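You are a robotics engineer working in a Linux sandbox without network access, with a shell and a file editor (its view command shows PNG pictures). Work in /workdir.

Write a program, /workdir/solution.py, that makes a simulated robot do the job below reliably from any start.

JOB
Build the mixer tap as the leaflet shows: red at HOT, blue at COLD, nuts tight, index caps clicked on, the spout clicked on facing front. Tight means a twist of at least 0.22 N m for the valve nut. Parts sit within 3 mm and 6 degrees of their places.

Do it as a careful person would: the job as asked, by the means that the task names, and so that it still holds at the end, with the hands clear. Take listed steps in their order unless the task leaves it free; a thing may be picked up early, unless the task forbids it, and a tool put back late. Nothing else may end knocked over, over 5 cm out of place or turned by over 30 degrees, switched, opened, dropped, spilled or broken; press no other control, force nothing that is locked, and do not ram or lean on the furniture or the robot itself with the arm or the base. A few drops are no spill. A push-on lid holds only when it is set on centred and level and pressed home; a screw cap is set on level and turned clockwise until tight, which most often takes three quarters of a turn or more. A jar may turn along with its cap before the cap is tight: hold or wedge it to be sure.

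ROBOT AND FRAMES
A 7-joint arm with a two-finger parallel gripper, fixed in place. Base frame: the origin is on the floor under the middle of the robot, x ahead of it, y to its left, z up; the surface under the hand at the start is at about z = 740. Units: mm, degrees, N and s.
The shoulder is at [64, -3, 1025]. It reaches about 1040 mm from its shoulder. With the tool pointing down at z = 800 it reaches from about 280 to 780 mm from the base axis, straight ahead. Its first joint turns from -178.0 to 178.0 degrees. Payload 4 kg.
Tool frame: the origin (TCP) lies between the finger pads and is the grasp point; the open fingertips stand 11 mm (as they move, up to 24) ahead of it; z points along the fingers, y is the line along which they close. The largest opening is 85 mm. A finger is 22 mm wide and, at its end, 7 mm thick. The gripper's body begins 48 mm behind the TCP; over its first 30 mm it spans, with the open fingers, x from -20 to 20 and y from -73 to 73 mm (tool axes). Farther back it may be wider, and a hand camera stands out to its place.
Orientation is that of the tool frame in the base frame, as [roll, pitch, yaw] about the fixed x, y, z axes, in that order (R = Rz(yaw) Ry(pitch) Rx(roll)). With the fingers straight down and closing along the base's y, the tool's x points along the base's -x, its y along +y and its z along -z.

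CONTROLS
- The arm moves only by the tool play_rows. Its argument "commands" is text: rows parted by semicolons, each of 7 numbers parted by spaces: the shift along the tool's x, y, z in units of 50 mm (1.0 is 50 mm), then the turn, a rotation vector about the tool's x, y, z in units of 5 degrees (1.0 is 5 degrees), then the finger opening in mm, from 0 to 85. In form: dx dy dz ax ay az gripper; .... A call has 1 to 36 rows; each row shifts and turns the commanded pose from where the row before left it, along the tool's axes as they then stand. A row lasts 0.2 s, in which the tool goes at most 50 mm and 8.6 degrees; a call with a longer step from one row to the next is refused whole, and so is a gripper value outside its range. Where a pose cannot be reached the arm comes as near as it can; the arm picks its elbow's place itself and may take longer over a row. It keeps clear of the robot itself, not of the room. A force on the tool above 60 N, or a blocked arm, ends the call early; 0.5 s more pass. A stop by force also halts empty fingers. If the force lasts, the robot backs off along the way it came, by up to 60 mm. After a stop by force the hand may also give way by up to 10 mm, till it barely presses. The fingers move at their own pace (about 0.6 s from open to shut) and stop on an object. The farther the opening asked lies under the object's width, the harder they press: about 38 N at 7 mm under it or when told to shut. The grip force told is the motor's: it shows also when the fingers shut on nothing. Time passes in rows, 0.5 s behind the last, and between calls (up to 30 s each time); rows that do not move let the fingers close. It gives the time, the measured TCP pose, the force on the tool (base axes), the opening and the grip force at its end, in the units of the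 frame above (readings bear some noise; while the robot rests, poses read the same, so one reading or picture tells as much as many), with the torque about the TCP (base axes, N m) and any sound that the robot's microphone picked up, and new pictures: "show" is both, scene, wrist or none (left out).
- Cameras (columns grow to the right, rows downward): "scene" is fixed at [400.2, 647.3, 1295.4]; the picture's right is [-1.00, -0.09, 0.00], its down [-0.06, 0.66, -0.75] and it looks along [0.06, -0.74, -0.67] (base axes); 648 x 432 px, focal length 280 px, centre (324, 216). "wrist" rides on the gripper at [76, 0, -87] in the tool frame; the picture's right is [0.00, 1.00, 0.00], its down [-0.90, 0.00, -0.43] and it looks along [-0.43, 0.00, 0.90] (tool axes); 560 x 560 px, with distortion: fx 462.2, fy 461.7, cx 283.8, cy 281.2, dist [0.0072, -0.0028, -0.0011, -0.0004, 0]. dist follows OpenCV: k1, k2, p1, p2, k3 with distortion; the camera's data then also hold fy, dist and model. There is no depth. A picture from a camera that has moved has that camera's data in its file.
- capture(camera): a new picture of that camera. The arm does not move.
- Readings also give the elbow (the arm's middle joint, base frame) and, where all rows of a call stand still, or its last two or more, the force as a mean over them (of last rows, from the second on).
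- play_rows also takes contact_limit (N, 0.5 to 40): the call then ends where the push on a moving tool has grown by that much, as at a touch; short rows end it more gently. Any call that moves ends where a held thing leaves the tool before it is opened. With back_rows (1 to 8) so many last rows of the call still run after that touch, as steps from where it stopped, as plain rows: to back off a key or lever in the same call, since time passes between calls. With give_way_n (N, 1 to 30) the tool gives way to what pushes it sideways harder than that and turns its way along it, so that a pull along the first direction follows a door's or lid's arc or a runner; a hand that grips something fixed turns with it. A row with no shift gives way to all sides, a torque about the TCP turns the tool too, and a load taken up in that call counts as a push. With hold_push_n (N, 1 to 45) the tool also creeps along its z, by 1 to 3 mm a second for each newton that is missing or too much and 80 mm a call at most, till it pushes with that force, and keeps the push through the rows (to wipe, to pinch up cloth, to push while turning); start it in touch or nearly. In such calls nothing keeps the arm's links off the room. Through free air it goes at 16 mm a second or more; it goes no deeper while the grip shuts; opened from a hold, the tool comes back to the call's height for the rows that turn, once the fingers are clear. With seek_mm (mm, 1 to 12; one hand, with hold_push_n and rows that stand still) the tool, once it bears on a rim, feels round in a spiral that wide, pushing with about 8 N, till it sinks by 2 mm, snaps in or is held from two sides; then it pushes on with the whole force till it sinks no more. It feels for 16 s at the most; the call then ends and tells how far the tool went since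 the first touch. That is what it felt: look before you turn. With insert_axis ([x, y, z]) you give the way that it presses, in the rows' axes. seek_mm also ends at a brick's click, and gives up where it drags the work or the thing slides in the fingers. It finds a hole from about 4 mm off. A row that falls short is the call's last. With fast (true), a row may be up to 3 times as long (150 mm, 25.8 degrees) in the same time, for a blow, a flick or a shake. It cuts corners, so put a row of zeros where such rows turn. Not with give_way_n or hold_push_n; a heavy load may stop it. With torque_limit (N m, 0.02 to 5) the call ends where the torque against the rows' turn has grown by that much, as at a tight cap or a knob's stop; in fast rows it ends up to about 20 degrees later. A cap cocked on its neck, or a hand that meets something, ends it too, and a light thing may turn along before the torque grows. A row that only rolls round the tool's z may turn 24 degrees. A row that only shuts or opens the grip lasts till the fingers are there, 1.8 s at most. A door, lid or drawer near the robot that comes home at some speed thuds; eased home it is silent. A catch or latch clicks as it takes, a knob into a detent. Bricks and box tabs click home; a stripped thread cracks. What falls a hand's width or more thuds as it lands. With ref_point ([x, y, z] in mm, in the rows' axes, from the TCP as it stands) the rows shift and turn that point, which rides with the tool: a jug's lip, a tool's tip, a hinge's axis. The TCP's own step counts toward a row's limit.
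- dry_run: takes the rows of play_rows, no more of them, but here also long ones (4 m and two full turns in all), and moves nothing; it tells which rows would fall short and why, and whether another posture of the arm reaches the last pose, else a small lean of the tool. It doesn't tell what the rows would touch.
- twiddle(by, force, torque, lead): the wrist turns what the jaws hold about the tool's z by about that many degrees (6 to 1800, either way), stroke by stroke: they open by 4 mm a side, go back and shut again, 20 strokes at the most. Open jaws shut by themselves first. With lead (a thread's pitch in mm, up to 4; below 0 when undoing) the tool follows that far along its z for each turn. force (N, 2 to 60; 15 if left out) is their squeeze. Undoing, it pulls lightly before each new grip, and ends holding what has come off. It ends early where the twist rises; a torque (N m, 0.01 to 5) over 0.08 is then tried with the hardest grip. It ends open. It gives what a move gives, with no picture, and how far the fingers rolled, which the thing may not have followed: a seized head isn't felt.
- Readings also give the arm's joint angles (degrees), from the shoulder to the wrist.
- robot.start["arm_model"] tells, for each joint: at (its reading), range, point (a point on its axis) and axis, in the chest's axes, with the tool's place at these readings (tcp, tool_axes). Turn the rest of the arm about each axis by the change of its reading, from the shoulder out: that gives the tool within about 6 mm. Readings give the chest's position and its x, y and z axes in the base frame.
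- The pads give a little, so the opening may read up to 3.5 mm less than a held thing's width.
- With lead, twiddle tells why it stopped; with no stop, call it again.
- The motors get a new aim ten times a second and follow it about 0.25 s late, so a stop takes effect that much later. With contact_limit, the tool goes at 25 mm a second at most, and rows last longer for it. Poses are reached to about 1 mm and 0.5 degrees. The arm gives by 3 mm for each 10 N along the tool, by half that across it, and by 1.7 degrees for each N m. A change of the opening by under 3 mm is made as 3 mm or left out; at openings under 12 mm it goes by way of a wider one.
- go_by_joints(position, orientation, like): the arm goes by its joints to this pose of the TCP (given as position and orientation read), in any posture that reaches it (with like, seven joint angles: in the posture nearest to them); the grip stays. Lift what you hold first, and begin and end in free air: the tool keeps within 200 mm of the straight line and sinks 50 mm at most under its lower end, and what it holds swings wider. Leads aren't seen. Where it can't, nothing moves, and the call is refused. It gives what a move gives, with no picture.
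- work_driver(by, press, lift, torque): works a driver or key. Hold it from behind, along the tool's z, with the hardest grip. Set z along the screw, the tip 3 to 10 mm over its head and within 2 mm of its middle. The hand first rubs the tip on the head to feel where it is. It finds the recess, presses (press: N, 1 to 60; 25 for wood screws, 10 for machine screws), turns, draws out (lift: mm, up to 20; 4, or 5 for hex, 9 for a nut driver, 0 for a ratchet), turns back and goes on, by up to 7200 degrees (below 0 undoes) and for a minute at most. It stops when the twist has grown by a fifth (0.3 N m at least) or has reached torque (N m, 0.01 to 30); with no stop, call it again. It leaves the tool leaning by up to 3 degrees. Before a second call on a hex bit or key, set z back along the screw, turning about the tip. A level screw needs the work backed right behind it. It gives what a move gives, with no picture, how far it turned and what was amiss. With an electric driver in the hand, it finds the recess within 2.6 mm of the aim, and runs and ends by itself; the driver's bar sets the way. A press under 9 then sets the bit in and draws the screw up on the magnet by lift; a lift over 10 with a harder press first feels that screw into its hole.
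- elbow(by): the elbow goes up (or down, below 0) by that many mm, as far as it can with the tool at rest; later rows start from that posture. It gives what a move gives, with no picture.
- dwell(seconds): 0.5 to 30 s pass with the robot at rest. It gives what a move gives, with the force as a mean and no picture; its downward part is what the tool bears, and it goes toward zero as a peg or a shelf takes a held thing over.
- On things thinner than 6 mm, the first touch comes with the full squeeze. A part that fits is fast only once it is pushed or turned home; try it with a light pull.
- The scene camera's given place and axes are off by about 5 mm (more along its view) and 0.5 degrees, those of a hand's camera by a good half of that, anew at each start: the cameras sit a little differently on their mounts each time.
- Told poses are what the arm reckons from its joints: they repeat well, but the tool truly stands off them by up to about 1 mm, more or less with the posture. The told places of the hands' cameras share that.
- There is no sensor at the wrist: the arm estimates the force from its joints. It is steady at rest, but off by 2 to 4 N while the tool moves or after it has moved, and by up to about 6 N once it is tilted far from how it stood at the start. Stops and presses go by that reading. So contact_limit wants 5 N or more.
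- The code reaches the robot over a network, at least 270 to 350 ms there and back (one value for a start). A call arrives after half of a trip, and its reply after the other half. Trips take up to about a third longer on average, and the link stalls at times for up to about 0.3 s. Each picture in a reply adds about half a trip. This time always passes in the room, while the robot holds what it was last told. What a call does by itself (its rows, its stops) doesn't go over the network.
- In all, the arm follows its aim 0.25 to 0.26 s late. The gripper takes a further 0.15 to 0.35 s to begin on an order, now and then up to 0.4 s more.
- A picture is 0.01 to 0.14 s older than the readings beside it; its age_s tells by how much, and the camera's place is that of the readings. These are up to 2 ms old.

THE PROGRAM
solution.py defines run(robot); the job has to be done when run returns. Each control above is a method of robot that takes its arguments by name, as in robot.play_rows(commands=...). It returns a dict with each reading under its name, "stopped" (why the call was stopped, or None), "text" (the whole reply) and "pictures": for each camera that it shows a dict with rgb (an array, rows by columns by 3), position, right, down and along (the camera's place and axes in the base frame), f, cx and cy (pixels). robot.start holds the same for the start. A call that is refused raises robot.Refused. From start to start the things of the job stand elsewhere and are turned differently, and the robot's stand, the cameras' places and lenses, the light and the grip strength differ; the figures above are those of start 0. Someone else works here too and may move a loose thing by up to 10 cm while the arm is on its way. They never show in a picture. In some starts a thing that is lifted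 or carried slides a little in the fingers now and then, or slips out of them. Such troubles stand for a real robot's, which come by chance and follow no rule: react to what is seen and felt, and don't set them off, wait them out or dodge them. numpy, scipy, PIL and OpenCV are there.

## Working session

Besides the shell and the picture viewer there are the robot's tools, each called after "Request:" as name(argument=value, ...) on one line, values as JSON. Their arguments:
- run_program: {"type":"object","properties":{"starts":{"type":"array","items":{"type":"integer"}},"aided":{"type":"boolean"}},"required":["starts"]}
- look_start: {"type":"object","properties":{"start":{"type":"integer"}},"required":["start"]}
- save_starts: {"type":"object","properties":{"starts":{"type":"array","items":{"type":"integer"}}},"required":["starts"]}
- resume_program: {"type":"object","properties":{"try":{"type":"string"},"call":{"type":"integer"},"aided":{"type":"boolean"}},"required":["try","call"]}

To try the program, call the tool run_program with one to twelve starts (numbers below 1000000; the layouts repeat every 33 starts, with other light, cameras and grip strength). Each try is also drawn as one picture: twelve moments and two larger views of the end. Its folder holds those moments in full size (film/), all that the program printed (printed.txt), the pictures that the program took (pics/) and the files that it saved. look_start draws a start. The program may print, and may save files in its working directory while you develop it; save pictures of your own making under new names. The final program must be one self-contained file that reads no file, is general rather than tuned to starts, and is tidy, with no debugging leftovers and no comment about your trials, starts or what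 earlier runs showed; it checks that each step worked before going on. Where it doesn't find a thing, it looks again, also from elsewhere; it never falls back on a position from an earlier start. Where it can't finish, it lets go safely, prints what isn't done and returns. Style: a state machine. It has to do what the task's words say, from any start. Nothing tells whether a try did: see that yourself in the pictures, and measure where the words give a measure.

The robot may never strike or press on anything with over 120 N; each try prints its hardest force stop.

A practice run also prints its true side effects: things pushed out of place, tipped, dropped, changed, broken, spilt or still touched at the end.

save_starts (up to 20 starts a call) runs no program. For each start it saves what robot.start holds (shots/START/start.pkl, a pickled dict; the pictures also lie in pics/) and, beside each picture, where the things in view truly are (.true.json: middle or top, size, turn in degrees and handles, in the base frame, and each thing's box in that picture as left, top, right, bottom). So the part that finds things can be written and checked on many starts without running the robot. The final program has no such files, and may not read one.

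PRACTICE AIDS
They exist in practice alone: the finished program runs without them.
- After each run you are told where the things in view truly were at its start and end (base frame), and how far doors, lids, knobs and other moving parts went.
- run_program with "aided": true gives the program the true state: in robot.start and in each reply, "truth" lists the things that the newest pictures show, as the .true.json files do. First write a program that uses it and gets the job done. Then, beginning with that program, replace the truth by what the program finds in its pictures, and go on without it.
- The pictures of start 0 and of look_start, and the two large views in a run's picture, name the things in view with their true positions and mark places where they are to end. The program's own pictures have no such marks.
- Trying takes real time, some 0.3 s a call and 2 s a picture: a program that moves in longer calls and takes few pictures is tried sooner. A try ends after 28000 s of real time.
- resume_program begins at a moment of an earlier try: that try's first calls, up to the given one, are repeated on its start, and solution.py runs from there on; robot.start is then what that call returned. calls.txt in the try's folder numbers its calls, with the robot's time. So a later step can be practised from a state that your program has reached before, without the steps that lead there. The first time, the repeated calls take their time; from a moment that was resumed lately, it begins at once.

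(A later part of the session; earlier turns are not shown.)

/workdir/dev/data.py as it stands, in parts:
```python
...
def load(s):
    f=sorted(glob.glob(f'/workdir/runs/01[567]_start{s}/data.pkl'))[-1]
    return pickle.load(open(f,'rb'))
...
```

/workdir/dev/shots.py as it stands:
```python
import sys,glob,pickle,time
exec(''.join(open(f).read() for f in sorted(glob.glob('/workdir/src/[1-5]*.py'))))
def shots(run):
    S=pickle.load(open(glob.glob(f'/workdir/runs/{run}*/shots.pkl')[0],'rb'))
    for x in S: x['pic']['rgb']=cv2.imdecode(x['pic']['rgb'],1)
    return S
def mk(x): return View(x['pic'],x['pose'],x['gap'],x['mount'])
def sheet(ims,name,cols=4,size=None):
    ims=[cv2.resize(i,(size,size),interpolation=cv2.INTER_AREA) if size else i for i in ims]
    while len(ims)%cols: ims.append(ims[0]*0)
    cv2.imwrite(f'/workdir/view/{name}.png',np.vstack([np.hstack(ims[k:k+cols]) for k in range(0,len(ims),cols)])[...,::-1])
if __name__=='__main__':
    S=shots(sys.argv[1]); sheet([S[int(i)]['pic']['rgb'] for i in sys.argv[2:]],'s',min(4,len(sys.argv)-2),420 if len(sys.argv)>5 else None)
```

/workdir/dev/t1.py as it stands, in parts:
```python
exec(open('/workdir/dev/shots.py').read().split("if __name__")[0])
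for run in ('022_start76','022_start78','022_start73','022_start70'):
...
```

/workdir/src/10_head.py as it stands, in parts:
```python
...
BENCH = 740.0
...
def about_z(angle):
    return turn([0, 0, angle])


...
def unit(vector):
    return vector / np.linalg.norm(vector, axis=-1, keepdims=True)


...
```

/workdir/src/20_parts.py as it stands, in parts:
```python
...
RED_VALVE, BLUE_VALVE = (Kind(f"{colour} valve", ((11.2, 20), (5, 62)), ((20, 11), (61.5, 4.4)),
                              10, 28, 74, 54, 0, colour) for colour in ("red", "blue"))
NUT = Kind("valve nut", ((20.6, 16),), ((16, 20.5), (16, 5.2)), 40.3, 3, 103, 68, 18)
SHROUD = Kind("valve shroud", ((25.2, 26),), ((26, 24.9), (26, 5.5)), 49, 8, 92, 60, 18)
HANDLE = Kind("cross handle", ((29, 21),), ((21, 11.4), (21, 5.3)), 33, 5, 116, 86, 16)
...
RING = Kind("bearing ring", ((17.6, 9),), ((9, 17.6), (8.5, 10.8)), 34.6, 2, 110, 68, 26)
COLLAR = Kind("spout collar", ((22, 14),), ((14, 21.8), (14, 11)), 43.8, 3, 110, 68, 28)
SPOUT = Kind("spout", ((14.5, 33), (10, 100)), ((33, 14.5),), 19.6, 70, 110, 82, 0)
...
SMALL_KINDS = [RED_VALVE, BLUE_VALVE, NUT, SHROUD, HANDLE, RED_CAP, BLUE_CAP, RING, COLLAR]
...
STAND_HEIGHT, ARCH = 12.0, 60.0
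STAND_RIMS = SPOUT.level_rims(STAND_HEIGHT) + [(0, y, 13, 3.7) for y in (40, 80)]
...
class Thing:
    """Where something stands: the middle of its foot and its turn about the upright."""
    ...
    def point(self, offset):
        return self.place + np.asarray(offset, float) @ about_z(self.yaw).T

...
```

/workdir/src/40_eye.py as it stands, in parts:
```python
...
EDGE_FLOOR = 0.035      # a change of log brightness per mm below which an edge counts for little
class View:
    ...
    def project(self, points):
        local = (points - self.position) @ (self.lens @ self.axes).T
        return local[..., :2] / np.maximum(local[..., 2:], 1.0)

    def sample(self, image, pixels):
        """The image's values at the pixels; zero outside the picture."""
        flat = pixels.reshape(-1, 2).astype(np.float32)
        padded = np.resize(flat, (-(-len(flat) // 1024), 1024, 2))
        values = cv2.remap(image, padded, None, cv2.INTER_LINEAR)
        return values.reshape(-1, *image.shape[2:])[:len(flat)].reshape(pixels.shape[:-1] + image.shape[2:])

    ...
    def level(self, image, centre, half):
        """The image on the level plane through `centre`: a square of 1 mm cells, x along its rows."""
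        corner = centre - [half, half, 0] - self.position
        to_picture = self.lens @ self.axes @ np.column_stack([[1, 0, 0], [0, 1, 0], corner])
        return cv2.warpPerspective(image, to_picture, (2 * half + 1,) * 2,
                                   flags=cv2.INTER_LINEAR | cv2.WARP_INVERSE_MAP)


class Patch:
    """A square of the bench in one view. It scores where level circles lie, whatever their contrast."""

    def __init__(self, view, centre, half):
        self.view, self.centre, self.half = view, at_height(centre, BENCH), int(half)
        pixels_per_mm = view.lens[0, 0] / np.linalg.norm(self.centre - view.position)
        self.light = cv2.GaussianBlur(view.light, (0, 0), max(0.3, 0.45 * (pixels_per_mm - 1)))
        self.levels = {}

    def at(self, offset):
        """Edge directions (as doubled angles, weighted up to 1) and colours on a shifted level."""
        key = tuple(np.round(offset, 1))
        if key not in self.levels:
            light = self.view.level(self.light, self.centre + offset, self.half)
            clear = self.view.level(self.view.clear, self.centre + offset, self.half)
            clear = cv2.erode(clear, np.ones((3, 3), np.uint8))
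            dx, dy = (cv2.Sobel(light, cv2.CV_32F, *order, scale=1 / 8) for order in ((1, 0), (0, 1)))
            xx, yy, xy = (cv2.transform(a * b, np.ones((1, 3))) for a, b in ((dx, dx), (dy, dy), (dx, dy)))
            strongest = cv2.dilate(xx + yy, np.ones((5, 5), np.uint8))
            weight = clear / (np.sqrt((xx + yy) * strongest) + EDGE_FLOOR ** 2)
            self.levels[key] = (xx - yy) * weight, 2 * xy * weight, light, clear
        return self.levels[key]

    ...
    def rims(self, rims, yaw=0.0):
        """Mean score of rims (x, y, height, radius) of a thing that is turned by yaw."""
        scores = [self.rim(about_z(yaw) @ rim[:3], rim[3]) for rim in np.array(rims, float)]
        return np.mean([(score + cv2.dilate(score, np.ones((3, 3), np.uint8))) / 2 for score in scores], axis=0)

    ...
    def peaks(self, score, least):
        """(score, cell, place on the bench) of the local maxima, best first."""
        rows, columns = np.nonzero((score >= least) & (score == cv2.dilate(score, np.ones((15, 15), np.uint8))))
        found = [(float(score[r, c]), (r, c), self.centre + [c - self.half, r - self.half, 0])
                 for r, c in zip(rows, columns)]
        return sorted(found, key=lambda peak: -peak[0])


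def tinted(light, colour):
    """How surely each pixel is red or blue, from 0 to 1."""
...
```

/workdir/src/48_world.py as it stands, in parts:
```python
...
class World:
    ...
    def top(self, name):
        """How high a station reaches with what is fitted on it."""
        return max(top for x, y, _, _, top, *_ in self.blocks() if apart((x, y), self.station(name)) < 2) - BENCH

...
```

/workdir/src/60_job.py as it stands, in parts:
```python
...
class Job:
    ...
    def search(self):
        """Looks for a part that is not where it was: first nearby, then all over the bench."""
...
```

Request:
run_program(starts=[76,78,82,83,84,85,86,87], aided=true)

```text
start 76: the program ran to its end; ended at 724 s after 331 calls; force stops 0; side effects: tap valve cold was dropped, not set down; tap collar was dropped, not set down; tap head cold was dropped, not set down; tap head hot was dropped, not set down; picture: runs/023_start76/film.png
truly, at the start (base frame, mm): red valve middle [678.0, -173.0, 771.0], turned -65.0 degrees; valve shroud middle [443.0, 212.0, 753.0], turned 152.0 degrees; cross handle middle [373.0, 85.0, 750.0], turned 49.0 degrees; blue valve middle [359.0, -42.0, 771.0], turned 120.0 degrees; valve shroud middle [753.0, -340.0, 753.0], turned -156.0 degrees; cross handle middle [651.0, -287.0, 750.0], turned -48.0 degrees; bearing ring middle [604.0, 342.0, 744.0], turned 175.0 degrees; spout collar middle [418.0, -342.0, 747.0], turned 129.0 degrees; valve nut middle [575.0, 234.0, 748.0], turned -165.0 degrees; red index cap middle [501.0, 317.0, 747.0], turned -2.0 degrees; valve nut middle [477.0, -185.0, 748.0], turned -111.0 degrees; blue index cap middle [392.0, -133.0, 747.0], turned -79.0 degrees; swan neck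 spout middle [675.0, -46.0, 838.0], turned 180.0 degrees; leaflet middle [759.0, 271.0, 873.0], turned -92.0 degrees
truly, at the end (base frame, mm): 
calls 327

start 78: the program ran to its end; ended at 825 s after 355 calls; force stops 0; side effects: tap nut cold is still touched; tap collar was dropped, not set down; tap nut cold was dropped, not set down; tap valve cold was dropped, not set down; picture: runs/023_start78/film.png
truly, at the start (base frame, mm): red valve middle [569.0, 397.0, 771.0], turned 126.0 degrees; valve shroud middle [601.0, 301.0, 753.0], turned 101.0 degrees; cross handle middle [388.0, 363.0, 750.0], turned 32.0 degrees; blue valve middle [424.0, 20.0, 771.0], turned -72.0 degrees; valve shroud middle [320.0, -64.0, 753.0], turned 148.0 degrees; cross handle middle [738.0, -215.0, 750.0], turned 41.0 degrees; bearing ring middle [415.0, 75.0, 744.0], turned 27.0 degrees; spout collar middle [475.0, -328.0, 747.0], turned -122.0 degrees; valve nut middle [549.0, 221.0, 748.0], turned -115.0 degrees; red index cap middle [380.0, 184.0, 747.0], turned -120.0 degrees; valve nut middle [424.0, -121.0, 748.0], turned 43.0 degrees; blue index cap middle [424.0, -195.0, 747.0], turned -88.0 degrees; swan neck spout middle [675.0, -46.0, 838.0], turned 180.0 degrees
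truly, at the end (base frame, mm): red valve middle [480.0, 305.0, 751.0], turned 94.0 degrees; valve shroud middle [563.0, 202.0, 762.0], turned 113.0 degrees; cross handle middle [395.0, 240.0, 750.0], turned 59.0 degrees; blue valve middle [445.0, -108.0, 751.0], turned 10.0 degrees; valve shroud middle [400.0, -70.0, 753.0], turned 156.0 degrees; cross handle middle [691.0, 83.0, 750.0], turned 117.0 degrees; bearing ring middle [472.0, 28.0, 744.0], turned 46.0 degrees; spout collar middle [487.0, -271.0, 747.0], turned -121.0 degrees; valve nut middle [548.0, 221.0, 748.0], turned -116.0 degrees; red index cap middle [349.0, 244.0, 747.0], turned 127.0 degrees; blue index cap middle [400.0, -138.0, 747.0], turned 22.0 degrees; swan neck spout middle [582.0, 20.0, 782.0], turned 173.0 degrees; leaflet middle [845.0, 231.0, 873.0], turned -89.0 degrees
calls 355

start 82: the program ran to its end; ended at 63 s after 41 calls; force stops 0; side effects: none; picture: runs/023_start82/film.png
truly, at the start (base frame, mm): red valve middle [517.0, 289.0, 771.0], turned -18.0 degrees; valve shroud middle [728.0, 250.0, 753.0], turned -132.0 degrees; cross handle middle [714.0, 339.0, 750.0], turned -79.0 degrees; blue valve middle [864.0, -112.0, 771.0], turned 75.0 degrees; valve shroud middle [417.0, -86.0, 753.0], turned 61.0 degrees; cross handle middle [472.0, 128.0, 750.0], turned -40.0 degrees; bearing ring middle [749.0, 153.0, 744.0], turned -82.0 degrees; spout collar middle [717.0, -308.0, 747.0], turned 27.0 degrees; valve nut middle [600.0, 303.0, 748.0], turned 52.0 degrees; red index cap middle [474.0, 231.0, 747.0], turned -171.0 degrees; valve nut middle [493.0, -171.0, 748.0], turned -79.0 degrees; blue index cap middle [580.0, -158.0,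 747.0], turned -85.0 degrees; swan neck spout middle [725.0, 4.0, 838.0], turned 180.0 degrees
truly, at the end (base frame, mm): red valve middle [517.0, 289.0, 771.0], turned -18.0 degrees; valve shroud middle [728.0, 250.0, 753.0], turned -132.0 degrees; cross handle middle [714.0, 339.0, 750.0], turned -79.0 degrees; blue valve middle [864.0, -112.0, 771.0], turned 75.0 degrees; valve shroud middle [417.0, -86.0, 753.0], turned 61.0 degrees; cross handle middle [472.0, 128.0, 750.0], turned -40.0 degrees; bearing ring middle [749.0, 153.0, 744.0], turned -82.0 degrees; valve nut middle [600.0, 303.0, 748.0], turned 52.0 degrees; red index cap middle [474.0, 231.0, 747.0], turned -171.0 degrees; valve nut middle [493.0, -171.0, 748.0], turned -79.0 degrees; blue index cap middle [580.0, -158.0, 747.0], turned -85.0 degrees; swan neck spout middle [725.0, 4.0, 838.0], turned 180.0 degrees; leaflet middle [891.0, 288.0, 873.0], turned -88.0 degrees
CRASH  while state != job.choose: state = state()
                                       ~~~~~^^
  File "solution.py", line 1393, in g
    return f(self, *a)
  File "solution.py", line 1114, in survey
    raise Trouble("the spout's stand was not found")
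<run_path>.Trouble: the spout's stand was not found

calls 41

start 83: the program ran to its end; ended at 806 s after 365 calls; force stops 0; side effects: none; picture: runs/023_start83/film.png
truly, at the start (base frame, mm): red valve middle [481.0, -88.0, 771.0], turned -162.0 degrees; valve shroud middle [441.0, -25.0, 753.0], turned 11.0 degrees; cross handle middle [556.0, 319.0, 750.0], turned 142.0 degrees; blue valve middle [650.0, -365.0, 771.0], turned 145.0 degrees; valve shroud middle [827.0, -99.0, 753.0], turned 120.0 degrees; cross handle middle [418.0, -352.0, 750.0], turned 84.0 degrees; bearing ring middle [712.0, 44.0, 744.0], turned -176.0 degrees; spout collar middle [439.0, -212.0, 747.0], turned 57.0 degrees; valve nut middle [662.0, 169.0, 748.0], turned -112.0 degrees; red index cap middle [568.0, 167.0, 747.0], turned 8.0 degrees; valve nut middle [678.0, -243.0, 748.0], turned -50.0 degrees; blue index cap middle [506.0, -240.0, 747.0], turned -58.0 degrees; swan neck spout middle [725.0, -96.0, 838.0], turned -180.0 degrees
truly, at the end (base frame, mm): red valve middle [500.0, -54.0, 771.0], turned -157.0 degrees; valve shroud middle [332.0, 151.0, 753.0], turned 173.0 degrees; cross handle middle [581.0, 239.0, 750.0], turned 128.0 degrees; blue valve middle [479.0, -177.0, 751.0], turned -74.0 degrees; valve shroud middle [825.0, -97.0, 753.0], turned 119.0 degrees; cross handle middle [370.0, -275.0, 750.0], turned 106.0 degrees; bearing ring middle [677.0, -19.0, 745.0], turned -175.0 degrees; spout collar middle [436.0, -219.0, 747.0], turned 54.0 degrees; valve nut middle [609.0, 166.0, 748.0], turned -157.0 degrees; valve nut middle [712.0, -86.0, 760.0], turned -13.0 degrees; blue index cap middle [478.0, -215.0,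 747.0], turned -115.0 degrees; swan neck spout middle [737.0, -52.0, 756.0], turned 18.0 degrees; leaflet middle [902.0, 217.0, 873.0], turned -86.0 degrees
calls 365

start 84: the program ran to its end; ended at 1007 s after 426 calls; force stops 0; side effects: none; picture: runs/023_start84/film.png
truly, at the start (base frame, mm): red valve middle [568.0, 157.0, 771.0], turned 127.0 degrees; valve shroud middle [716.0, 87.0, 753.0], turned 94.0 degrees; cross handle middle [663.0, 278.0, 750.0], turned -48.0 degrees; blue valve middle [457.0, 37.0, 771.0], turned 175.0 degrees; valve shroud middle [808.0, -307.0, 753.0], turned 166.0 degrees; cross handle middle [660.0, -346.0, 750.0], turned 166.0 degrees; bearing ring middle [759.0, 349.0, 744.0], turned 172.0 degrees; spout collar middle [439.0, -298.0, 747.0], turned 145.0 degrees; valve nut middle [725.0, 171.0, 748.0], turned -108.0 degrees; red index cap middle [454.0, 174.0, 747.0], turned -101.0 degrees; valve nut middle [632.0, -257.0, 748.0], turned -110.0 degrees; blue index cap middle [523.0, -300.0, 747.0], turned -54.0 degrees; swan neck spout middle [725.0, -96.0, 838.0], turned 180.0 degrees
truly, at the end (base frame, mm): red valve middle [690.0, 193.0, 749.0], turned -97.0 degrees; valve shroud middle [719.0, 87.0, 753.0], turned 91.0 degrees; cross handle middle [756.0, 240.0, 750.0], turned -164.0 degrees; blue valve middle [444.0, 105.0, 749.0], turned -151.0 degrees; valve shroud middle [1010.0, -373.0, 765.0], turned -17.0 degrees; cross handle middle [662.0, -250.0, 750.0], turned -163.0 degrees; bearing ring middle [727.0, 235.0, 751.0], turned 152.0 degrees; spout collar middle [517.0, -168.0, 747.0], turned 147.0 degrees; valve nut middle [715.0, 88.0, 774.0], turned -126.0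 degrees; red index cap middle [426.0, -179.0, 747.0], turned 134.0 degrees; valve nut middle [631.0, -82.0, 772.0], turned -132.0 degrees; blue index cap middle [473.0, -287.0, 747.0], turned -89.0 degrees; swan neck spout middle [722.0, -158.0, 760.0], turned -50.0 degrees; leaflet middle [917.0, 124.0, 873.0], turned -92.0 degrees
calls 426

start 85: the program ran to its end; ended at 674 s after 308 calls; force stops 0; side effects: tap spout was dropped, not set down; tap shroud cold was dropped, not set down; tap head hot was dropped, not set down; tap nut hot was dropped, not set down; picture: runs/023_start85/film.png
truly, at the start (base frame, mm): red valve middle [653.0, 303.0, 771.0], turned -117.0 degrees; valve shroud middle [652.0, 137.0, 753.0], turned -176.0 degrees; cross handle middle [424.0, 339.0, 750.0], turned 12.0 degrees; blue valve middle [669.0, -250.0, 771.0], turned -35.0 degrees; valve shroud middle [843.0, -95.0, 753.0], turned -79.0 degrees; cross handle middle [380.0, -213.0, 750.0], turned 144.0 degrees; bearing ring middle [444.0, 61.0, 744.0], turned 114.0 degrees; spout collar middle [828.0, 8.0, 747.0], turned 148.0 degrees; valve nut middle [670.0, 205.0, 748.0], turned -105.0 degrees; red index cap middle [513.0, 330.0, 747.0], turned -18.0 degrees; valve nut middle [652.0, -130.0, 748.0], turned -68.0 degrees; blue index cap middle [517.0, -173.0, 747.0], turned 102.0 degrees; swan neck spout middle [675.0, 4.0, 838.0], turned 180.0 degrees
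truly, at the end (base frame, mm): 
calls 308

start 86: the program ran to its end; ended at 900 s after 381 calls; force stops 0; side effects: tap nut hot was dropped, not set down; tap collar was dropped, not set down; tap spout was dropped, not set down; picture: runs/023_start86/film.png
truly, at the start (base frame, mm): red valve middle [467.0, 111.0, 771.0], turned -139.0 degrees; valve shroud middle [702.0, 397.0, 753.0], turned 34.0 degrees; cross handle middle [434.0, 506.0, 750.0], turned 119.0 degrees; blue valve middle [804.0, -28.0, 771.0], turned -127.0 degrees; valve shroud middle [426.0, -97.0, 753.0], turned 58.0 degrees; cross handle middle [650.0, -163.0, 750.0], turned 60.0 degrees; bearing ring middle [463.0, 309.0, 744.0], turned -146.0 degrees; spout collar middle [489.0, -4.0, 747.0], turned 128.0 degrees; valve nut middle [620.0, 441.0, 748.0], turned -156.0 degrees; red index cap middle [603.0, 378.0, 747.0], turned -58.0 degrees; valve nut middle [646.0, -73.0, 748.0], turned -114.0 degrees; blue index cap middle [667.0, -9.0, 747.0], turned -85.0 degrees; swan neck spout middle [725.0, 104.0, 838.0], turned 180.0 degrees
truly, at the end (base frame, mm): red valve middle [463.0, 121.0, 771.0], turned -148.0 degrees; valve shroud middle [677.0, 437.0, 753.0], turned 14.0 degrees; cross handle middle [468.0, 454.0, 750.0], turned 120.0 degrees; blue valve middle [804.0, -29.0, 771.0], turned -127.0 degrees; valve shroud middle [327.0, -51.0, 753.0], turned 92.0 degrees; cross handle middle [608.0, -67.0, 750.0], turned 81.0 degrees; bearing ring middle [522.0, 230.0, 744.0], turned -146.0 degrees; spout collar middle [457.0, 52.0, 762.0], turned 88.0 degrees; valve nut middle [621.0, 382.0, 748.0], turned 142.0 degrees; valve nut middle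 [641.0, 54.0, 760.0], turned 117.0 degrees; blue index cap middle [741.0, -211.0, 747.0], turned 80.0 degrees; swan neck spout middle [632.0, 79.0, 780.0], turned -12.0 degrees
calls 381

start 87: the program ran to its end; ended at 947 s after 398 calls; force stops 0; side effects: tap valve hot was dropped, not set down; tap nut hot was dropped, not set down; tap head hot was dropped, not set down; tap shroud hot was dropped, not set down; tap nut cold was dropped, not set down; tap shroud cold was dropped, not set down; picture: runs/023_start87/film.png
truly, at the start (base frame, mm): red valve middle [728.0, 300.0, 771.0], turned 165.0 degrees; valve shroud middle [705.0, 226.0, 753.0], turned 118.0 degrees; cross handle middle [449.0, 105.0, 750.0], turned -62.0 degrees; blue valve middle [424.0, -133.0, 771.0], turned 35.0 degrees; valve shroud middle [813.0, 5.0, 753.0], turned 154.0 degrees; cross handle middle [548.0, -304.0, 750.0], turned 3.0 degrees; bearing ring middle [632.0, 309.0, 744.0], turned -170.0 degrees; spout collar middle [698.0, -295.0, 747.0], turned 44.0 degrees; valve nut middle [490.0, 240.0, 748.0], turned -98.0 degrees; red index cap middle [515.0, 345.0, 747.0], turned -96.0 degrees; valve nut middle [605.0, -129.0, 748.0], turned -106.0 degrees; blue index cap middle [546.0, -206.0, 747.0], turned -97.0 degrees; swan neck spout middle [725.0, 4.0, 838.0], turned 180.0 degrees
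truly, at the end (base frame, mm): red valve middle [691.0, 370.0, 751.0], turned -166.0 degrees; valve shroud middle [979.0, -987.0, 768.0], turned 85.0 degrees; cross handle middle [459.0, 108.0, 750.0], turned -58.0 degrees; blue valve middle [503.0, -74.0, 751.0], turned 52.0 degrees; valve shroud middle [1017.0, -389.0, 765.0], turned 87.0 degrees; cross handle middle [512.0, -164.0, 750.0], turned -2.0 degrees; bearing ring middle [615.0, 204.0, 756.0], turned 27.0 degrees; spout collar middle [612.0, -76.0, 773.0], turned -28.0 degrees; valve nut middle [401.0, 258.0, 748.0], turned -135.0 degrees; red index cap middle [456.0, 140.0, 747.0], turned -7.0 degrees; valve nut middle [847.0, -919.0, 761.0], turned 107.0 degrees; blue index cap middle [722.0, -101.0, 749.0], turned 74.0 degrees; swan neck spout middle [753.0, 75.0, 757.0], turned -108.0 degrees; leaflet middle [877.0, 352.0, 873.0], turned -90.0 degrees
calls 398
```

```bash
cd /workdir && grep -hE "^(LIES|LOST|PROBLEM)" runs/023*/log.txt | python -c "
import sys,re
rows=[]
for l in sys.stdin:
    if not l.startswith('LIES'): print(l.strip()[:90]); continue
    t=eval(re.search(r'\{.*\}',l).group(0)); rows.append((t['name'].split()[-1],t['tilt'],int(t['foot_top_z'][0]),l.split('}')[1].split()[1],l.split()[-1]))
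import itertools
for k,g in itertools.groupby(sorted(rows),key=lambda r:r[0]): print(k,' '.join('%d/%d/o%s'%(r[1],r[2]-740,r[3]) for r in g))
"; grep -E "^[A-Z]|capture" runs/023_start82/log.txt | cut -c1-100 | head -30
```

```text
PROBLEM Trouble('the fingers closed to 0 mm, not on it')
PROBLEM Trouble('it is not where it was seen')
LOST valve nut
LOST bearing ring
LOST cross handle
LOST red index cap
LOST spout
PROBLEM Trouble('it is not where it was seen')
PROBLEM Trouble('it is not where it was seen')
PROBLEM Dropped('it slipped out of the fingers')
PROBLEM Dropped('it slipped out of the fingers')
PROBLEM Trouble('the hand met something')
PROBLEM Trouble('it is not where it was seen')
PROBLEM Trouble('there is no clear way for the hand')
PROBLEM Trouble('there is no clear way for the hand')
PROBLEM Trouble('the fingers closed to 0 mm, not on it')
LOST blue index cap
LOST red valve
LOST valve shroud
LOST valve nut
PROBLEM Dropped('it slipped out of the fingers')
PROBLEM Trouble('it is not where it was seen')
LOST valve shroud
LOST cross handle
LOST red index cap
LOST cross handle
LOST spout
PROBLEM Dropped('it slipped out of the fingers')
PROBLEM Trouble('it is not where it was seen')
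cap 0/0/o68 86/-4/o180 87/-3/o64 180/0/o145 180/0/o145 180/0/o246 180/0/o259 180/0/o307 180/0/o405 180/0/o46 180/0/o49
collar 0/0/o0 0/0/o344 0/0/o4 0/0/o8 90/-7/o109 90/2/o32 180/0/o184
handle 0/0/o1 0/0/o1 0/0/o102 0/0/o23 0/0/o23 0/0/o31 0/0/o51 0/0/o59 180/0/o103 180/0/o91 180/0/o98
nut 0/0/o2 0/0/o207 0/0/o228 45/5/o11 180/0/o111 180/0/o114 180/0/o23 180/0/o64 180/12/o28 180/12/o31 180/12/o76 180/26/o68
ring 0/0/o15 0/0/o19 25/-3/o2 180/0/o34 180/0/o86 180/12/o17
shroud 0/0/o14 0/0/o189 0/0/o210 0/0/o262 0/0/o3 0/0/o47 0/0/o52 0/0/o92 25/-2/o20 90/-9/o670 180/0/o100 180/0/o113
spout 90/-4/o131 93/-8/o80 97/-10/o59 104/-22/o61 108/-23/o60
valve 0/0/o12 0/0/o371 0/0/o6 0/0/o60 0/0/o7 90/-5/o211 90/-4/o53 90/-2/o59 90/-1/o121 98/-10/o34 98/-10/o76 98/-9/o127 98/-7/o144
SEEK_TAP red valve hot
   #3 capture 0
   #6 capture 1
   #9 capture 2
   #12 capture 3
SURVEY red valve hot
   #15 capture 4
   #17 capture 5
   #19 capture 6
   #21 capture 7
   #23 capture 8
   #25 capture 9
   #27 capture 10
   #29 capture 11
   #32 capture 12
   #35 capture 13
   #38 capture 14
   #41 capture 15
Traceback (most recent call last):
```

```bash
cd /workdir && cat > dev/t2.py <<'E'
exec(open('/workdir/dev/shots.py').read().split("if __name__")[0])
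S=shots('023_start82'); tap=Thing(*S[12]['tap']); print(tap.place,tap.yaw)
for i in range(12,16):
    v=mk(S[i]); patch = Patch(v, tap.point([150, 0, 0]), 260)
    print([[ (round(s,2),np.round(p[:2]).tolist()) for s,_,p in patch.peaks(patch.rims(STAND_RIMS, yaw),0.25)[:2]] for yaw in (tap.yaw,tap.yaw+180)])
sheet([S[i]['pic']['rgb'] for i in (12,13,14,15)],'s',4,420)
ims=[]
for s in (76,78,83,84,85,86,87):
    last=None
    for x in shots(f'023_start{s}'):
        if isinstance(x['state'],tuple) and x['state'][2]['tilt']>3:
            t=x['state'][2]
            if t['name'].endswith('spout'): continue
            if last is not None and last[0]==t and last[1]>=2: continue
            last=(t,last[1]+1 if last and last[0]==t else 1)
            v=mk(x); c=v.project(np.array(t['centre'],float)).round().astype(int); h=62
            im=cv2.getRectSubPix(x['pic']['rgb'],(2*h,2*h),(float(c[0]),float(c[1]))); im=cv2.resize(im,(140,140),interpolation=cv2.INTER_CUBIC)
            cv2.putText(im,f"{t['name'].split()[-1]} {t['tilt']}",(2,11),0,0.4,(255,255,255),1)
            ims.append((t['name'].split()[-1],len(ims),im))
ims=[i[2] for i in sorted(ims,key=lambda i:i[:2])]; print(len(ims)); sheet(ims,'f',12)
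E
python dev/t2.py
```

```text
[602.72720708  72.57608907 740.        ] 4.085620730620576e-14
[[(0.37, [560.0, -106.0]), (0.37, [728.0, -52.0])], [(0.37, [560.0, 14.0]), (0.29, [728.0, 68.0])]]
[[(0.35, [728.0, -53.0]), (0.33, [559.0, 122.0])], [(0.31, [559.0, 202.0]), (0.3, [759.0, 247.0])]]
[[(0.37, [560.0, -106.0]), (0.34, [728.0, -52.0])], [(0.4, [560.0, 14.0]), (0.28, [728.0, 68.0])]]
[[(0.31, [899.0, 141.0]), (0.3, [559.0, 122.0])], [(0.32, [559.0, 242.0]), (0.32, [559.0, 202.0])]]
76
```

View /workdir/view/s.png

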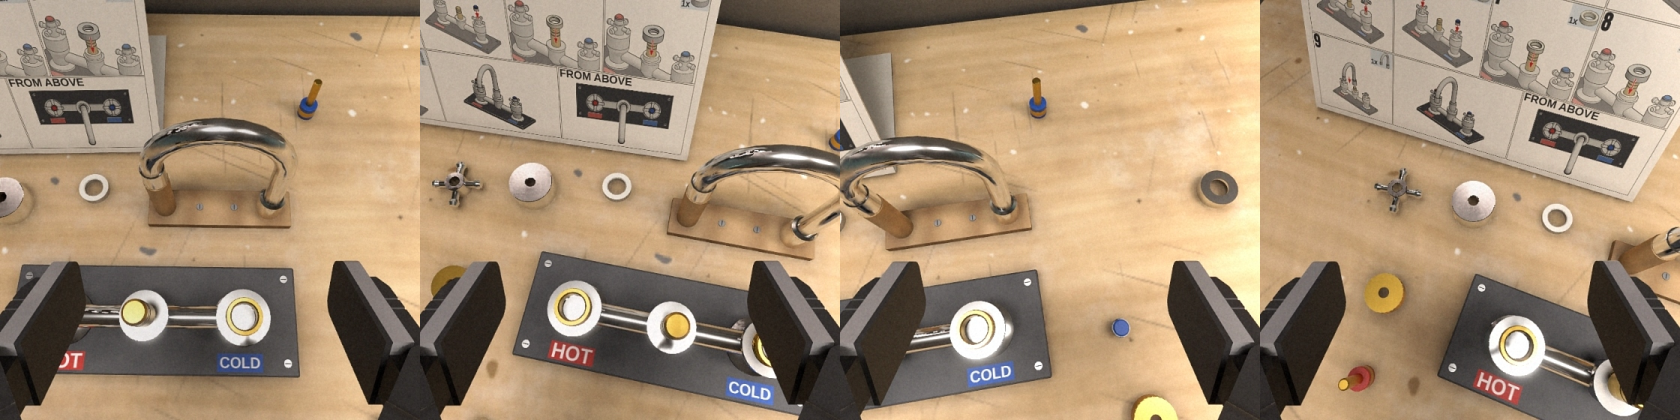

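View /workdir/view/f.png

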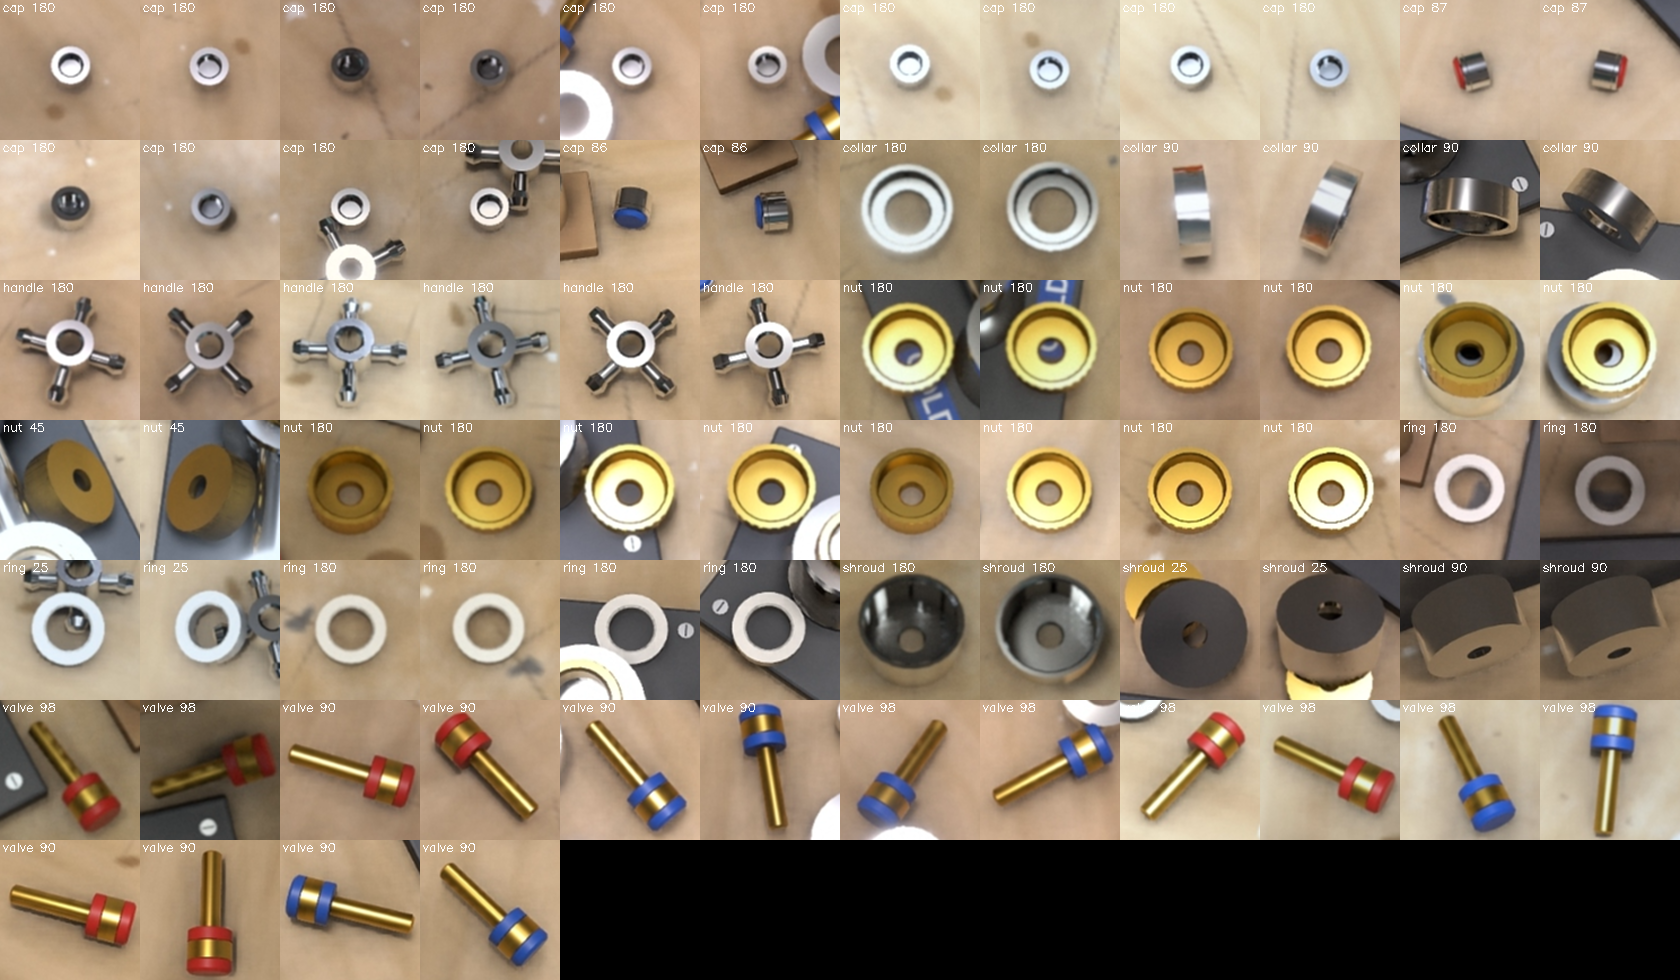

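```bash
cd /workdir && cat > src/46_outline.py <<'E'


# ---------------------------------------------------------------- parts in any posture

SPACING = 3.0   # between the points of an outline
# An outline is a table of points: place, tangent, two normals of which one must face the camera by
# the given cosine, that cosine, the sideways offset of a silhouette, and whether it is a spot of colour.


def circle(height, radius, facing, side=0, least=0.0, y=0.0, painted=0):
    """A level circle that shows from above (facing 1) or below (-1) and, with `side`, on its near half."""
    angles = np.linspace(0, 2 * np.pi, int(2 * np.pi * radius / SPACING) + 1, endpoint=False)
    return [(radius * c, y + radius * s, height, -s, c, 0, 0, 0, facing, side * c, side * s, 0, least, 0, painted)
            for c, s in zip(np.cos(angles), np.sin(angles))]


def rod(start, end, radius):
    """The two silhouette lines of a round bar."""
    start, end = np.array(start, float), np.array(end, float)
    n = int(np.ceil(np.linalg.norm(end - start) / SPACING))
    return [(*(start + (end - start) * (k + 0.5) / n), *unit(end - start), *[0] * 6, -1, offset, 0)
            for k in range(n) for offset in {radius, -radius}]


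def barrel(foot, top, radius, y=0.0):
    return (rod((0, y, foot), (0, y, top), radius)
            + circle(foot, radius, -1, 1, y=y) + circle(top, radius, 1, 1, y=y))


def cup(radius, height, hole, hollow, depth):
    """A cup that stands mouth down, with a hole in its top."""
    return (barrel(0, height, radius) + circle(height, hole, 1, least=0.2) + circle(0, hollow, -1, least=0.2)
            + circle(depth, hole, -1, least=0.6))


def outline(kind):
    if kind in (RED_VALVE, BLUE_VALVE):
        return (barrel(0, 20, 11) + rod((0, 0, 22), (0, 0, 62), 4.6) + circle(62, 4.6, 1, 1)
                + circle(6, 11, 0, 1, 0.2) + circle(14, 11, 0, 1, 0.2) + circle(17, 11, 0, 1, 0.4, painted=1))
    if kind.colour:
        return (barrel(0, 11, 9.5) + circle(0, 6, -1, least=0.2) + circle(13, 8.3, 1, 1)
                + circle(12.5, 7.5, 0.5, 1, 0.3, painted=1))
    if kind is HANDLE:
        arms = [np.array([[r, 0, 15] for r in (13, 22, 23, 28)]) @ about_z(angle) for angle in (0, 90, 180, 270)]
        return (circle(21, 11.4, 1) + circle(21, 5.3, 1) + circle(0, 11.4, -1) + circle(0, 5.5, -1)
                + [point for a, b, c, d in arms for point in rod(a, b, 3.5) + rod(c, d, 4.6)])
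    if kind is SPOUT:
        arch = [(0, ARCH - ARCH * np.cos(a), 100 + ARCH * np.sin(a)) for a in np.linspace(0, np.pi, 32)]
        path = [(0, 0, 36)] + arch + [(0, 2 * ARCH, 88)]
        return (barrel(0, 33, 14.5) + barrel(72, 86, 12, 2 * ARCH)
                + [point for a, b in zip(path, path[1:]) for point in rod(a, b, 10)])
    if kind is RING:
        return barrel(0, 9, 17.6) + circle(9, 10.8, 1, least=0.2) + circle(0, 10.8, -1, least=0.2)
    return {NUT: cup(20.5, 16, 5.2, 17.5, 13), SHROUD: cup(24.9, 26, 5.5, 22.5, 23),
            COLLAR: cup(21.8, 14, 11, 18.5, 10)}[kind]


class Matcher:
    """Scores poses of an outline by how well it lies along the edges in some views."""

    def __init__(self, points, views, colour=""):
        self.points, self.views = np.array(points, np.float32), views
        self.fields = [np.dstack([*edge_field(view.light, view.clear, 0.025),
                                  tinted(view.light, colour) * view.clear, view.clear]) for view in views]
        self.blurred = {}

    def score(self, places, axes, blur):
        """Edges found, less a toll on those looked for, as a share of the outline; edges are blurred in mm."""
        table, total = self.points, 0
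        if blur not in self.blurred:
            sigmas = [blur * view.lens[0, 0] / (view.position[2] - BENCH) for view in self.views]
            self.blurred[blur] = [cv2.GaussianBlur(field, (0, 0), sigma) * np.float32([np.hypot(1, sigma)] * 2 + [1, 1])
                                  for field, sigma in zip(self.fields, sigmas)]
        for view, field in zip(self.views, self.blurred[blur]):
            eye = np.einsum("mi,mij->mj", view.position - places, axes).astype(np.float32)
            to_picture = (view.lens @ view.axes @ axes).astype(np.float32).transpose(0, 2, 1)
            rays = table[:, :3] - eye[:, None]
            if table[:, 13].any():
                rays += table[:, 13:14] * unit(np.cross(table[:, 3:6], rays))
            local, ahead = rays @ to_picture, table[:, 3:6] @ to_picture
            pixels = local[..., :2] / np.maximum(local[..., 2:], 1)
            u, v = np.moveaxis(ahead[..., :2] - pixels * ahead[..., 2:], -1, 0) / np.float32(view.lens[0, 0])
            cosine, sine, tint, clear = np.moveaxis(view.sample(field, pixels), -1, 0)
            length = np.hypot(u, v) + 1e-6
            found = np.where(table[:, 14], 2 * tint, ((v * v - u * u) * cosine - 2 * u * v * sine) / length)
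            facing = np.maximum(unit(eye) @ table[:, 6:9].T, unit(eye) @ table[:, 9:12].T) > table[:, 12]
            total = total + np.mean(facing * (found - 0.25 * length * clear), axis=1)
        return total / len(self.views)

    def polish(self, places, axes, spread, rounds=((2, 1), (2, 0.7), (1, 0.5), (1, 0.3), (0.3, 0.2), (0.3, 0.1))):
        """Improves each pose by random steps that shrink; `spread` is three shifts and three turns."""
        random, middle = np.random.default_rng(0), self.points[:, :3].mean(0)
        for blur, scale in np.repeat(rounds, 2, axis=0):
            steps = random.normal(size=(len(places), 40, 6)) * spread * scale * (random.random((1, 40, 6)) < 0.6)
            steps[:, 0] = 0
            turns = Rotation.from_rotvec(steps[..., 3:].reshape(-1, 3), degrees=True).as_matrix()
            turned = turns.reshape(-1, 40, 3, 3) @ axes[:, None]
            moved = (places + axes @ middle)[:, None] + steps[..., :3] - turned @ middle
            scores = self.score(moved.reshape(-1, 3), turned.reshape(-1, 3, 3), blur).reshape(-1, 40)
            best = np.arange(len(places)), scores.argmax(1)
            places, axes = moved[best], turned[best]
        return places, axes, scores[best]


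def find_fallen(kind, views, near, floors, seeds=8):
    """The pose of a part that rests in some way at about this place: its foot, its axes and a score."""
    matcher, random = Matcher(outline(kind), views, kind.colour), np.random.default_rng(0)
    table, starts = matcher.points, []
    for tilt, scatter, n in ((0, 0, 600), (180, 0, 600), (93, 4, 4000), (90, 45, 4000)):
        n *= 4 if kind is SPOUT else 1
        angles = random.uniform(-180, 180, (n, 3))
        angles[:, 1] = random.normal(tilt, scatter, n)
        if kind is SPOUT:
            angles[:, 2] = random.normal(180 * (np.arange(n) % 2), 3 * scatter)
        axes = Rotation.from_euler("ZYZ", angles, degrees=True).as_matrix()
        anchors = table[random.integers(len(table), size=n), :3] * [0, kind is SPOUT, 1]
        places = near + random.normal(0, 6, (n, 3)) - np.einsum("mij,mj->mi", axes, anchors)
        places[:, 2] = random.choice(floors, n) - (axes[:, 2] @ table[:, :3].T).min(1)
        best = np.argsort(-np.concatenate([matcher.score(places[k:k + 1000], axes[k:k + 1000], 2)
                                           for k in range(0, n, 1000)]))[:seeds]
        starts.append((places[best], axes[best]))
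    places, axes, scores = matcher.polish(*map(np.concatenate, zip(*starts)), [3, 3, 3, 8, 8, 8])
    return places, axes, scores
E
python - <<'E'
p='/workdir/src/40_eye.py'; s=open(p).read()
old=s[s.index("            clear = cv2.erode(clear, np.ones((3, 3), np.uint8))\n"):s.index("        return self.levels[key]")]
s=s.replace(old,"""            clear = cv2.erode(clear, np.ones((3, 3), np.uint8))
            self.levels[key] = *edge_field(light, clear, EDGE_FLOOR), light, clear
""")
s=s.replace('''class Patch:''','''def edge_field(light, clear, floor):
    """Edge directions as cosine and sine of the doubled angle, weighted up to 1 whatever their contrast."""
    dx, dy = (cv2.Sobel(light, cv2.CV_32F, *order, scale=1 / 8) for order in ((1, 0), (0, 1)))
    xx, yy, xy = (cv2.transform(a * b, np.ones((1, 3))) for a, b in ((dx, dx), (dy, dy), (dx, dy)))
    strongest = cv2.dilate(xx + yy, np.ones((5, 5), np.uint8))
    weight = clear / (np.sqrt((xx + yy) * strongest) + floor ** 2)
    return (xx - yy) * weight, 2 * xy * weight


class Patch:''')
s=s.replace('"""Edge directions (as doubled angles, weighted up to 1) and colours on a shifted level."""','"""Edges, colours and the unmasked cells on a shifted level."""')
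open(p,'w').write(s)
E
cat > dev/fall.py <<'E'
exec(open('/workdir/dev/shots.py').read().split("if __name__")[0])
KINDS={k.name:k for k in SMALL_KINDS+[SPOUT]}
def cases(runs=('023_start76','023_start78','023_start83','023_start84','023_start85','023_start86','023_start87')):
    out=[]
    for r in runs:
        last=None
        for x in shots(r):
            if isinstance(x['state'],tuple):
                if last!=x['state']: out.append(dict(run=r,kind=KINDS[x['state'][1]],t=x['state'][2],shots=[]))
                last=x['state']; out[-1]['shots'].append(x)
    return out
def draw(x,kind,place,axes,size=140,h=62):
    v=mk(x); T=np.array(outline(kind),float); eye=(v.position-place)@axes; rays=T[:,:3]-eye
    P=T[:,:3]+T[:,13:14]*unit(np.cross(T[:,3:6],rays)); vis=np.maximum(T[:,6:9]@unit(eye),T[:,9:12]@unit(eye))>T[:,12]
    px=v.project(P@axes.T+place); c=px.mean(0)
    if kind is SPOUT: h=170
    k=size/(2*h); im=cv2.warpAffine(x['pic']['rgb'],np.array([[k,0,size/2-k*c[0]],[0,k,size/2-k*c[1]]]),(size,size),flags=cv2.INTER_CUBIC)
    for q in ((px-c)*k+size/2)[vis&(T[:,14]==0)]: cv2.circle(im,tuple(np.round(q*16).astype(int).tolist()),10,(0,255,0),-1,cv2.LINE_AA,4)
    return im
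if __name__=='__main__':
    C=cases(); rng=np.random.default_rng(1); res=[]
    for i,c in enumerate(C):
        kind,t=c['kind'],c['t']
        if len(sys.argv)>1 and not any(a in kind.name for a in sys.argv[1:]): continue
        views=[mk(x) for x in c['shots']]; t0=time.time(); centre=np.array(t['centre'],float)
        near=centre+rng.normal(0,3,3)
        if kind is SPOUT: continue
        P,A,S=find_fallen(kind,views,near,[740,740,752]); b=S.argmax()
        tilts=np.degrees(np.arccos(np.clip(A[:,2,2],-1,1))); other=np.degrees(np.arccos(np.clip(A[:,:,2]@A[b,:,2],-1,1)))>40
        err=P[b]+A[b][:,2]*kind.height/2-centre
        ok=abs(tilts[b]-t['tilt'])<12 and np.linalg.norm(err)<3.5 or kind is RING and abs(180-tilts[b]-t['tilt'])<12
        res.append((i,P[b],A[b],ok))
        print('%2d %-9s n%d true %3d got %3d err %s S %.2f next %.2f(%3d) %.1fs %s'%(i,kind.name[-9:],len(views),t['tilt'],tilts[b],np.round(err).astype(int),S[b],S[other].max(),tilts[other][S[other].argmax()],time.time()-t0,'' if ok else 'BAD'))
    pickle.dump(res,open('/workdir/dev/fall.pkl','wb'))
E
python dev/fall.py | sort -k2,3 -s
```

```text
 6 index cap n3 true 180 got 172 err [1 1 0] S 0.21 next 0.13( 11) 0.7s 
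13 index cap n4 true 180 got 161 err [-1  2 -1] S 0.17 next 0.14( 16) 0.9s BAD
16 index cap n3 true 180 got 173 err [ 1 -1  1] S 0.21 next 0.12( 17) 0.6s 
24 index cap n3 true 180 got 178 err [0 1 2] S 0.21 next 0.13( 16) 0.7s 
28 index cap n3 true 180 got 173 err [1 1 0] S 0.22 next 0.17( 13) 0.7s 
35 index cap n3 true  87 got  89 err [-1 -1 -3] S 0.15 next 0.13(  5) 0.7s 
39 index cap n4 true 180 got 177 err [0 0 1] S 0.19 next 0.14( 11) 0.8s 
45 index cap n3 true 180 got 176 err [ 1 -1  0] S 0.19 next 0.06(  6) 0.7s 
48 index cap n2 true  86 got  79 err [-1 -1  1] S 0.27 next 0.13(163) 0.5s 
10 lue valve n3 true  90 got  89 err [ 0  0 -1] S 0.30 next 0.04( 37) 1.1s 
14 lue valve n3 true  98 got  97 err [ 0  0 -1] S 0.27 next 0.16( 77) 1.1s 
27 lue valve n3 true  98 got  98 err [ 0  1 -1] S 0.30 next 0.05( 30) 1.2s 
32 lue valve n4 true   0 got   0 err [0 0 2] S 0.17 next 0.04(177) 1.5s 
49 lue valve n3 true  90 got  91 err [1 0 0] S 0.28 next 0.03( 47) 1.1s 
 3 red valve n2 true  98 got  97 err [-1  0 -1] S 0.26 next 0.09( 40) 0.7s 
 7 red valve n3 true  90 got  90 err [0 0 0] S 0.26 next 0.06( 44) 1.1s 
26 red valve n4 true  98 got  98 err [0 1 0] S 0.26 next 0.02( 41) 1.5s 
37 red valve n3 true   0 got   0 err [ 0 -1  0] S 0.13 next 0.03(174) 1.1s 
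42 red valve n4 true  90 got  90 err [ 1  0 -1] S 0.27 next -0.03(140) 1.5s 
17 ring ring n2 true 180 got 175 err [0 0 0] S 0.40 next 0.40(  1) 0.6s 
23 ring ring n4 true  25 got 155 err [0 1 1] S 0.35 next 0.35( 22) 1.1s 
31 ring ring n2 true 180 got   1 err [ 0  0 -1] S 0.37 next 0.37(178) 0.5s 
40 ring ring n3 true   0 got   1 err [0 0 0] S 0.36 next 0.36(176) 0.8s 
47 ring ring n3 true 180 got 179 err [ 1  0 -1] S 0.33 next 0.33(  2) 0.9s 
 8 ss handle n1 true   0 got   3 err [ 1 -2 -4] S 0.19 next 0.17(175) 0.3s BAD
12 ss handle n3 true 180 got 176 err [0 1 1] S 0.12 next 0.10(  8) 0.8s 
20 ss handle n4 true 180 got 177 err [1 0 0] S 0.11 next 0.07(  6) 1.0s 
22 ss handle n3 true   0 got 176 err [0 1 0] S 0.18 next 0.16(  5) 0.8s BAD
46 ss handle n3 true 180 got 178 err [ 0  0 -1] S 0.16 next 0.12(  3) 0.8s 
 1 ut collar n2 true 180 got 174 err [-1  0  1] S 0.34 next 0.21( 11) 0.9s 
 9 ut collar n3 true   0 got   2 err [ 1 -1  0] S 0.21 next 0.12(170) 1.2s 
19 ut collar n3 true   0 got   1 err [1 1 0] S 0.22 next 0.14(174) 1.3s 
33 ut collar n3 true  90 got  95 err [ 2 -1 -1] S 0.07 next 0.07( 85) 1.2s 
43 ut collar n3 true  90 got  89 err [0 0 0] S 0.10 next 0.08( 90) 1.3s 
 0 valve nut n3 true 180 got 177 err [-1  0  0] S 0.32 next 0.19(  0) 1.1s 
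 4 valve nut n3 true   0 got  17 err [-1  2 -4] S 0.07 next 0.00(106) 1.0s BAD
15 valve nut n3 true 180 got 179 err [1 0 1] S 0.34 next 0.15( 10) 1.0s 
21 valve nut n3 true 180 got 177 err [0 0 0] S 0.31 next 0.14( 12) 1.0s 
25 valve nut n3 true  45 got 135 err [0 1 0] S 0.14 next 0.07(  8) 1.0s BAD
30 valve nut n4 true 180 got 179 err [0 0 1] S 0.35 next 0.18( 13) 1.4s 
34 valve nut n3 true 180 got 176 err [-1  0  0] S 0.30 next 0.15( 11) 1.1s 
38 valve nut n4 true 180 got 179 err [-1 -1  1] S 0.32 next 0.17( 13) 1.4s 
44 valve nut n3 true 180 got 179 err [ 0  0 -1] S 0.29 next 0.14(  9) 1.1s 
 2 ve shroud n4 true 180 got 178 err [-1  0  0] S 0.26 next 0.14(  2) 1.7s 
 5 ve shroud n3 true  25 got  14 err [ 1 -1 -4] S 0.11 next 0.10(156) 1.2s BAD
36 ve shroud n2 true   0 got   1 err [ 0 -1  0] S 0.18 next 0.09(175) 0.8s 
50 ve shroud n2 true  90 got  90 err [ 1  0 -1] S 0.15 next 0.13( 89) 0.9s 
```

```bash
cd /workdir && cat > dev/t3.py <<'E'
exec(open('/workdir/dev/fall.py').read().split("if __name__=='__main__':\n    C")[0])
C=cases(); R={r[0]:r for r in pickle.load(open('dev/fall.pkl','rb'))}; ims=[]
for i in map(int,sys.argv[1:]):
    for x in (C[i]['shots']*3)[:3]: ims.append(draw(x,C[i]['kind'],R[i][1],R[i][2],280,62 if 'cap' not in C[i]['kind'].name else 30))
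sheet(ims,'f',6)
E
python dev/t3.py 12 22 4 25 5 33 35 13
```

```text
(no output)
```

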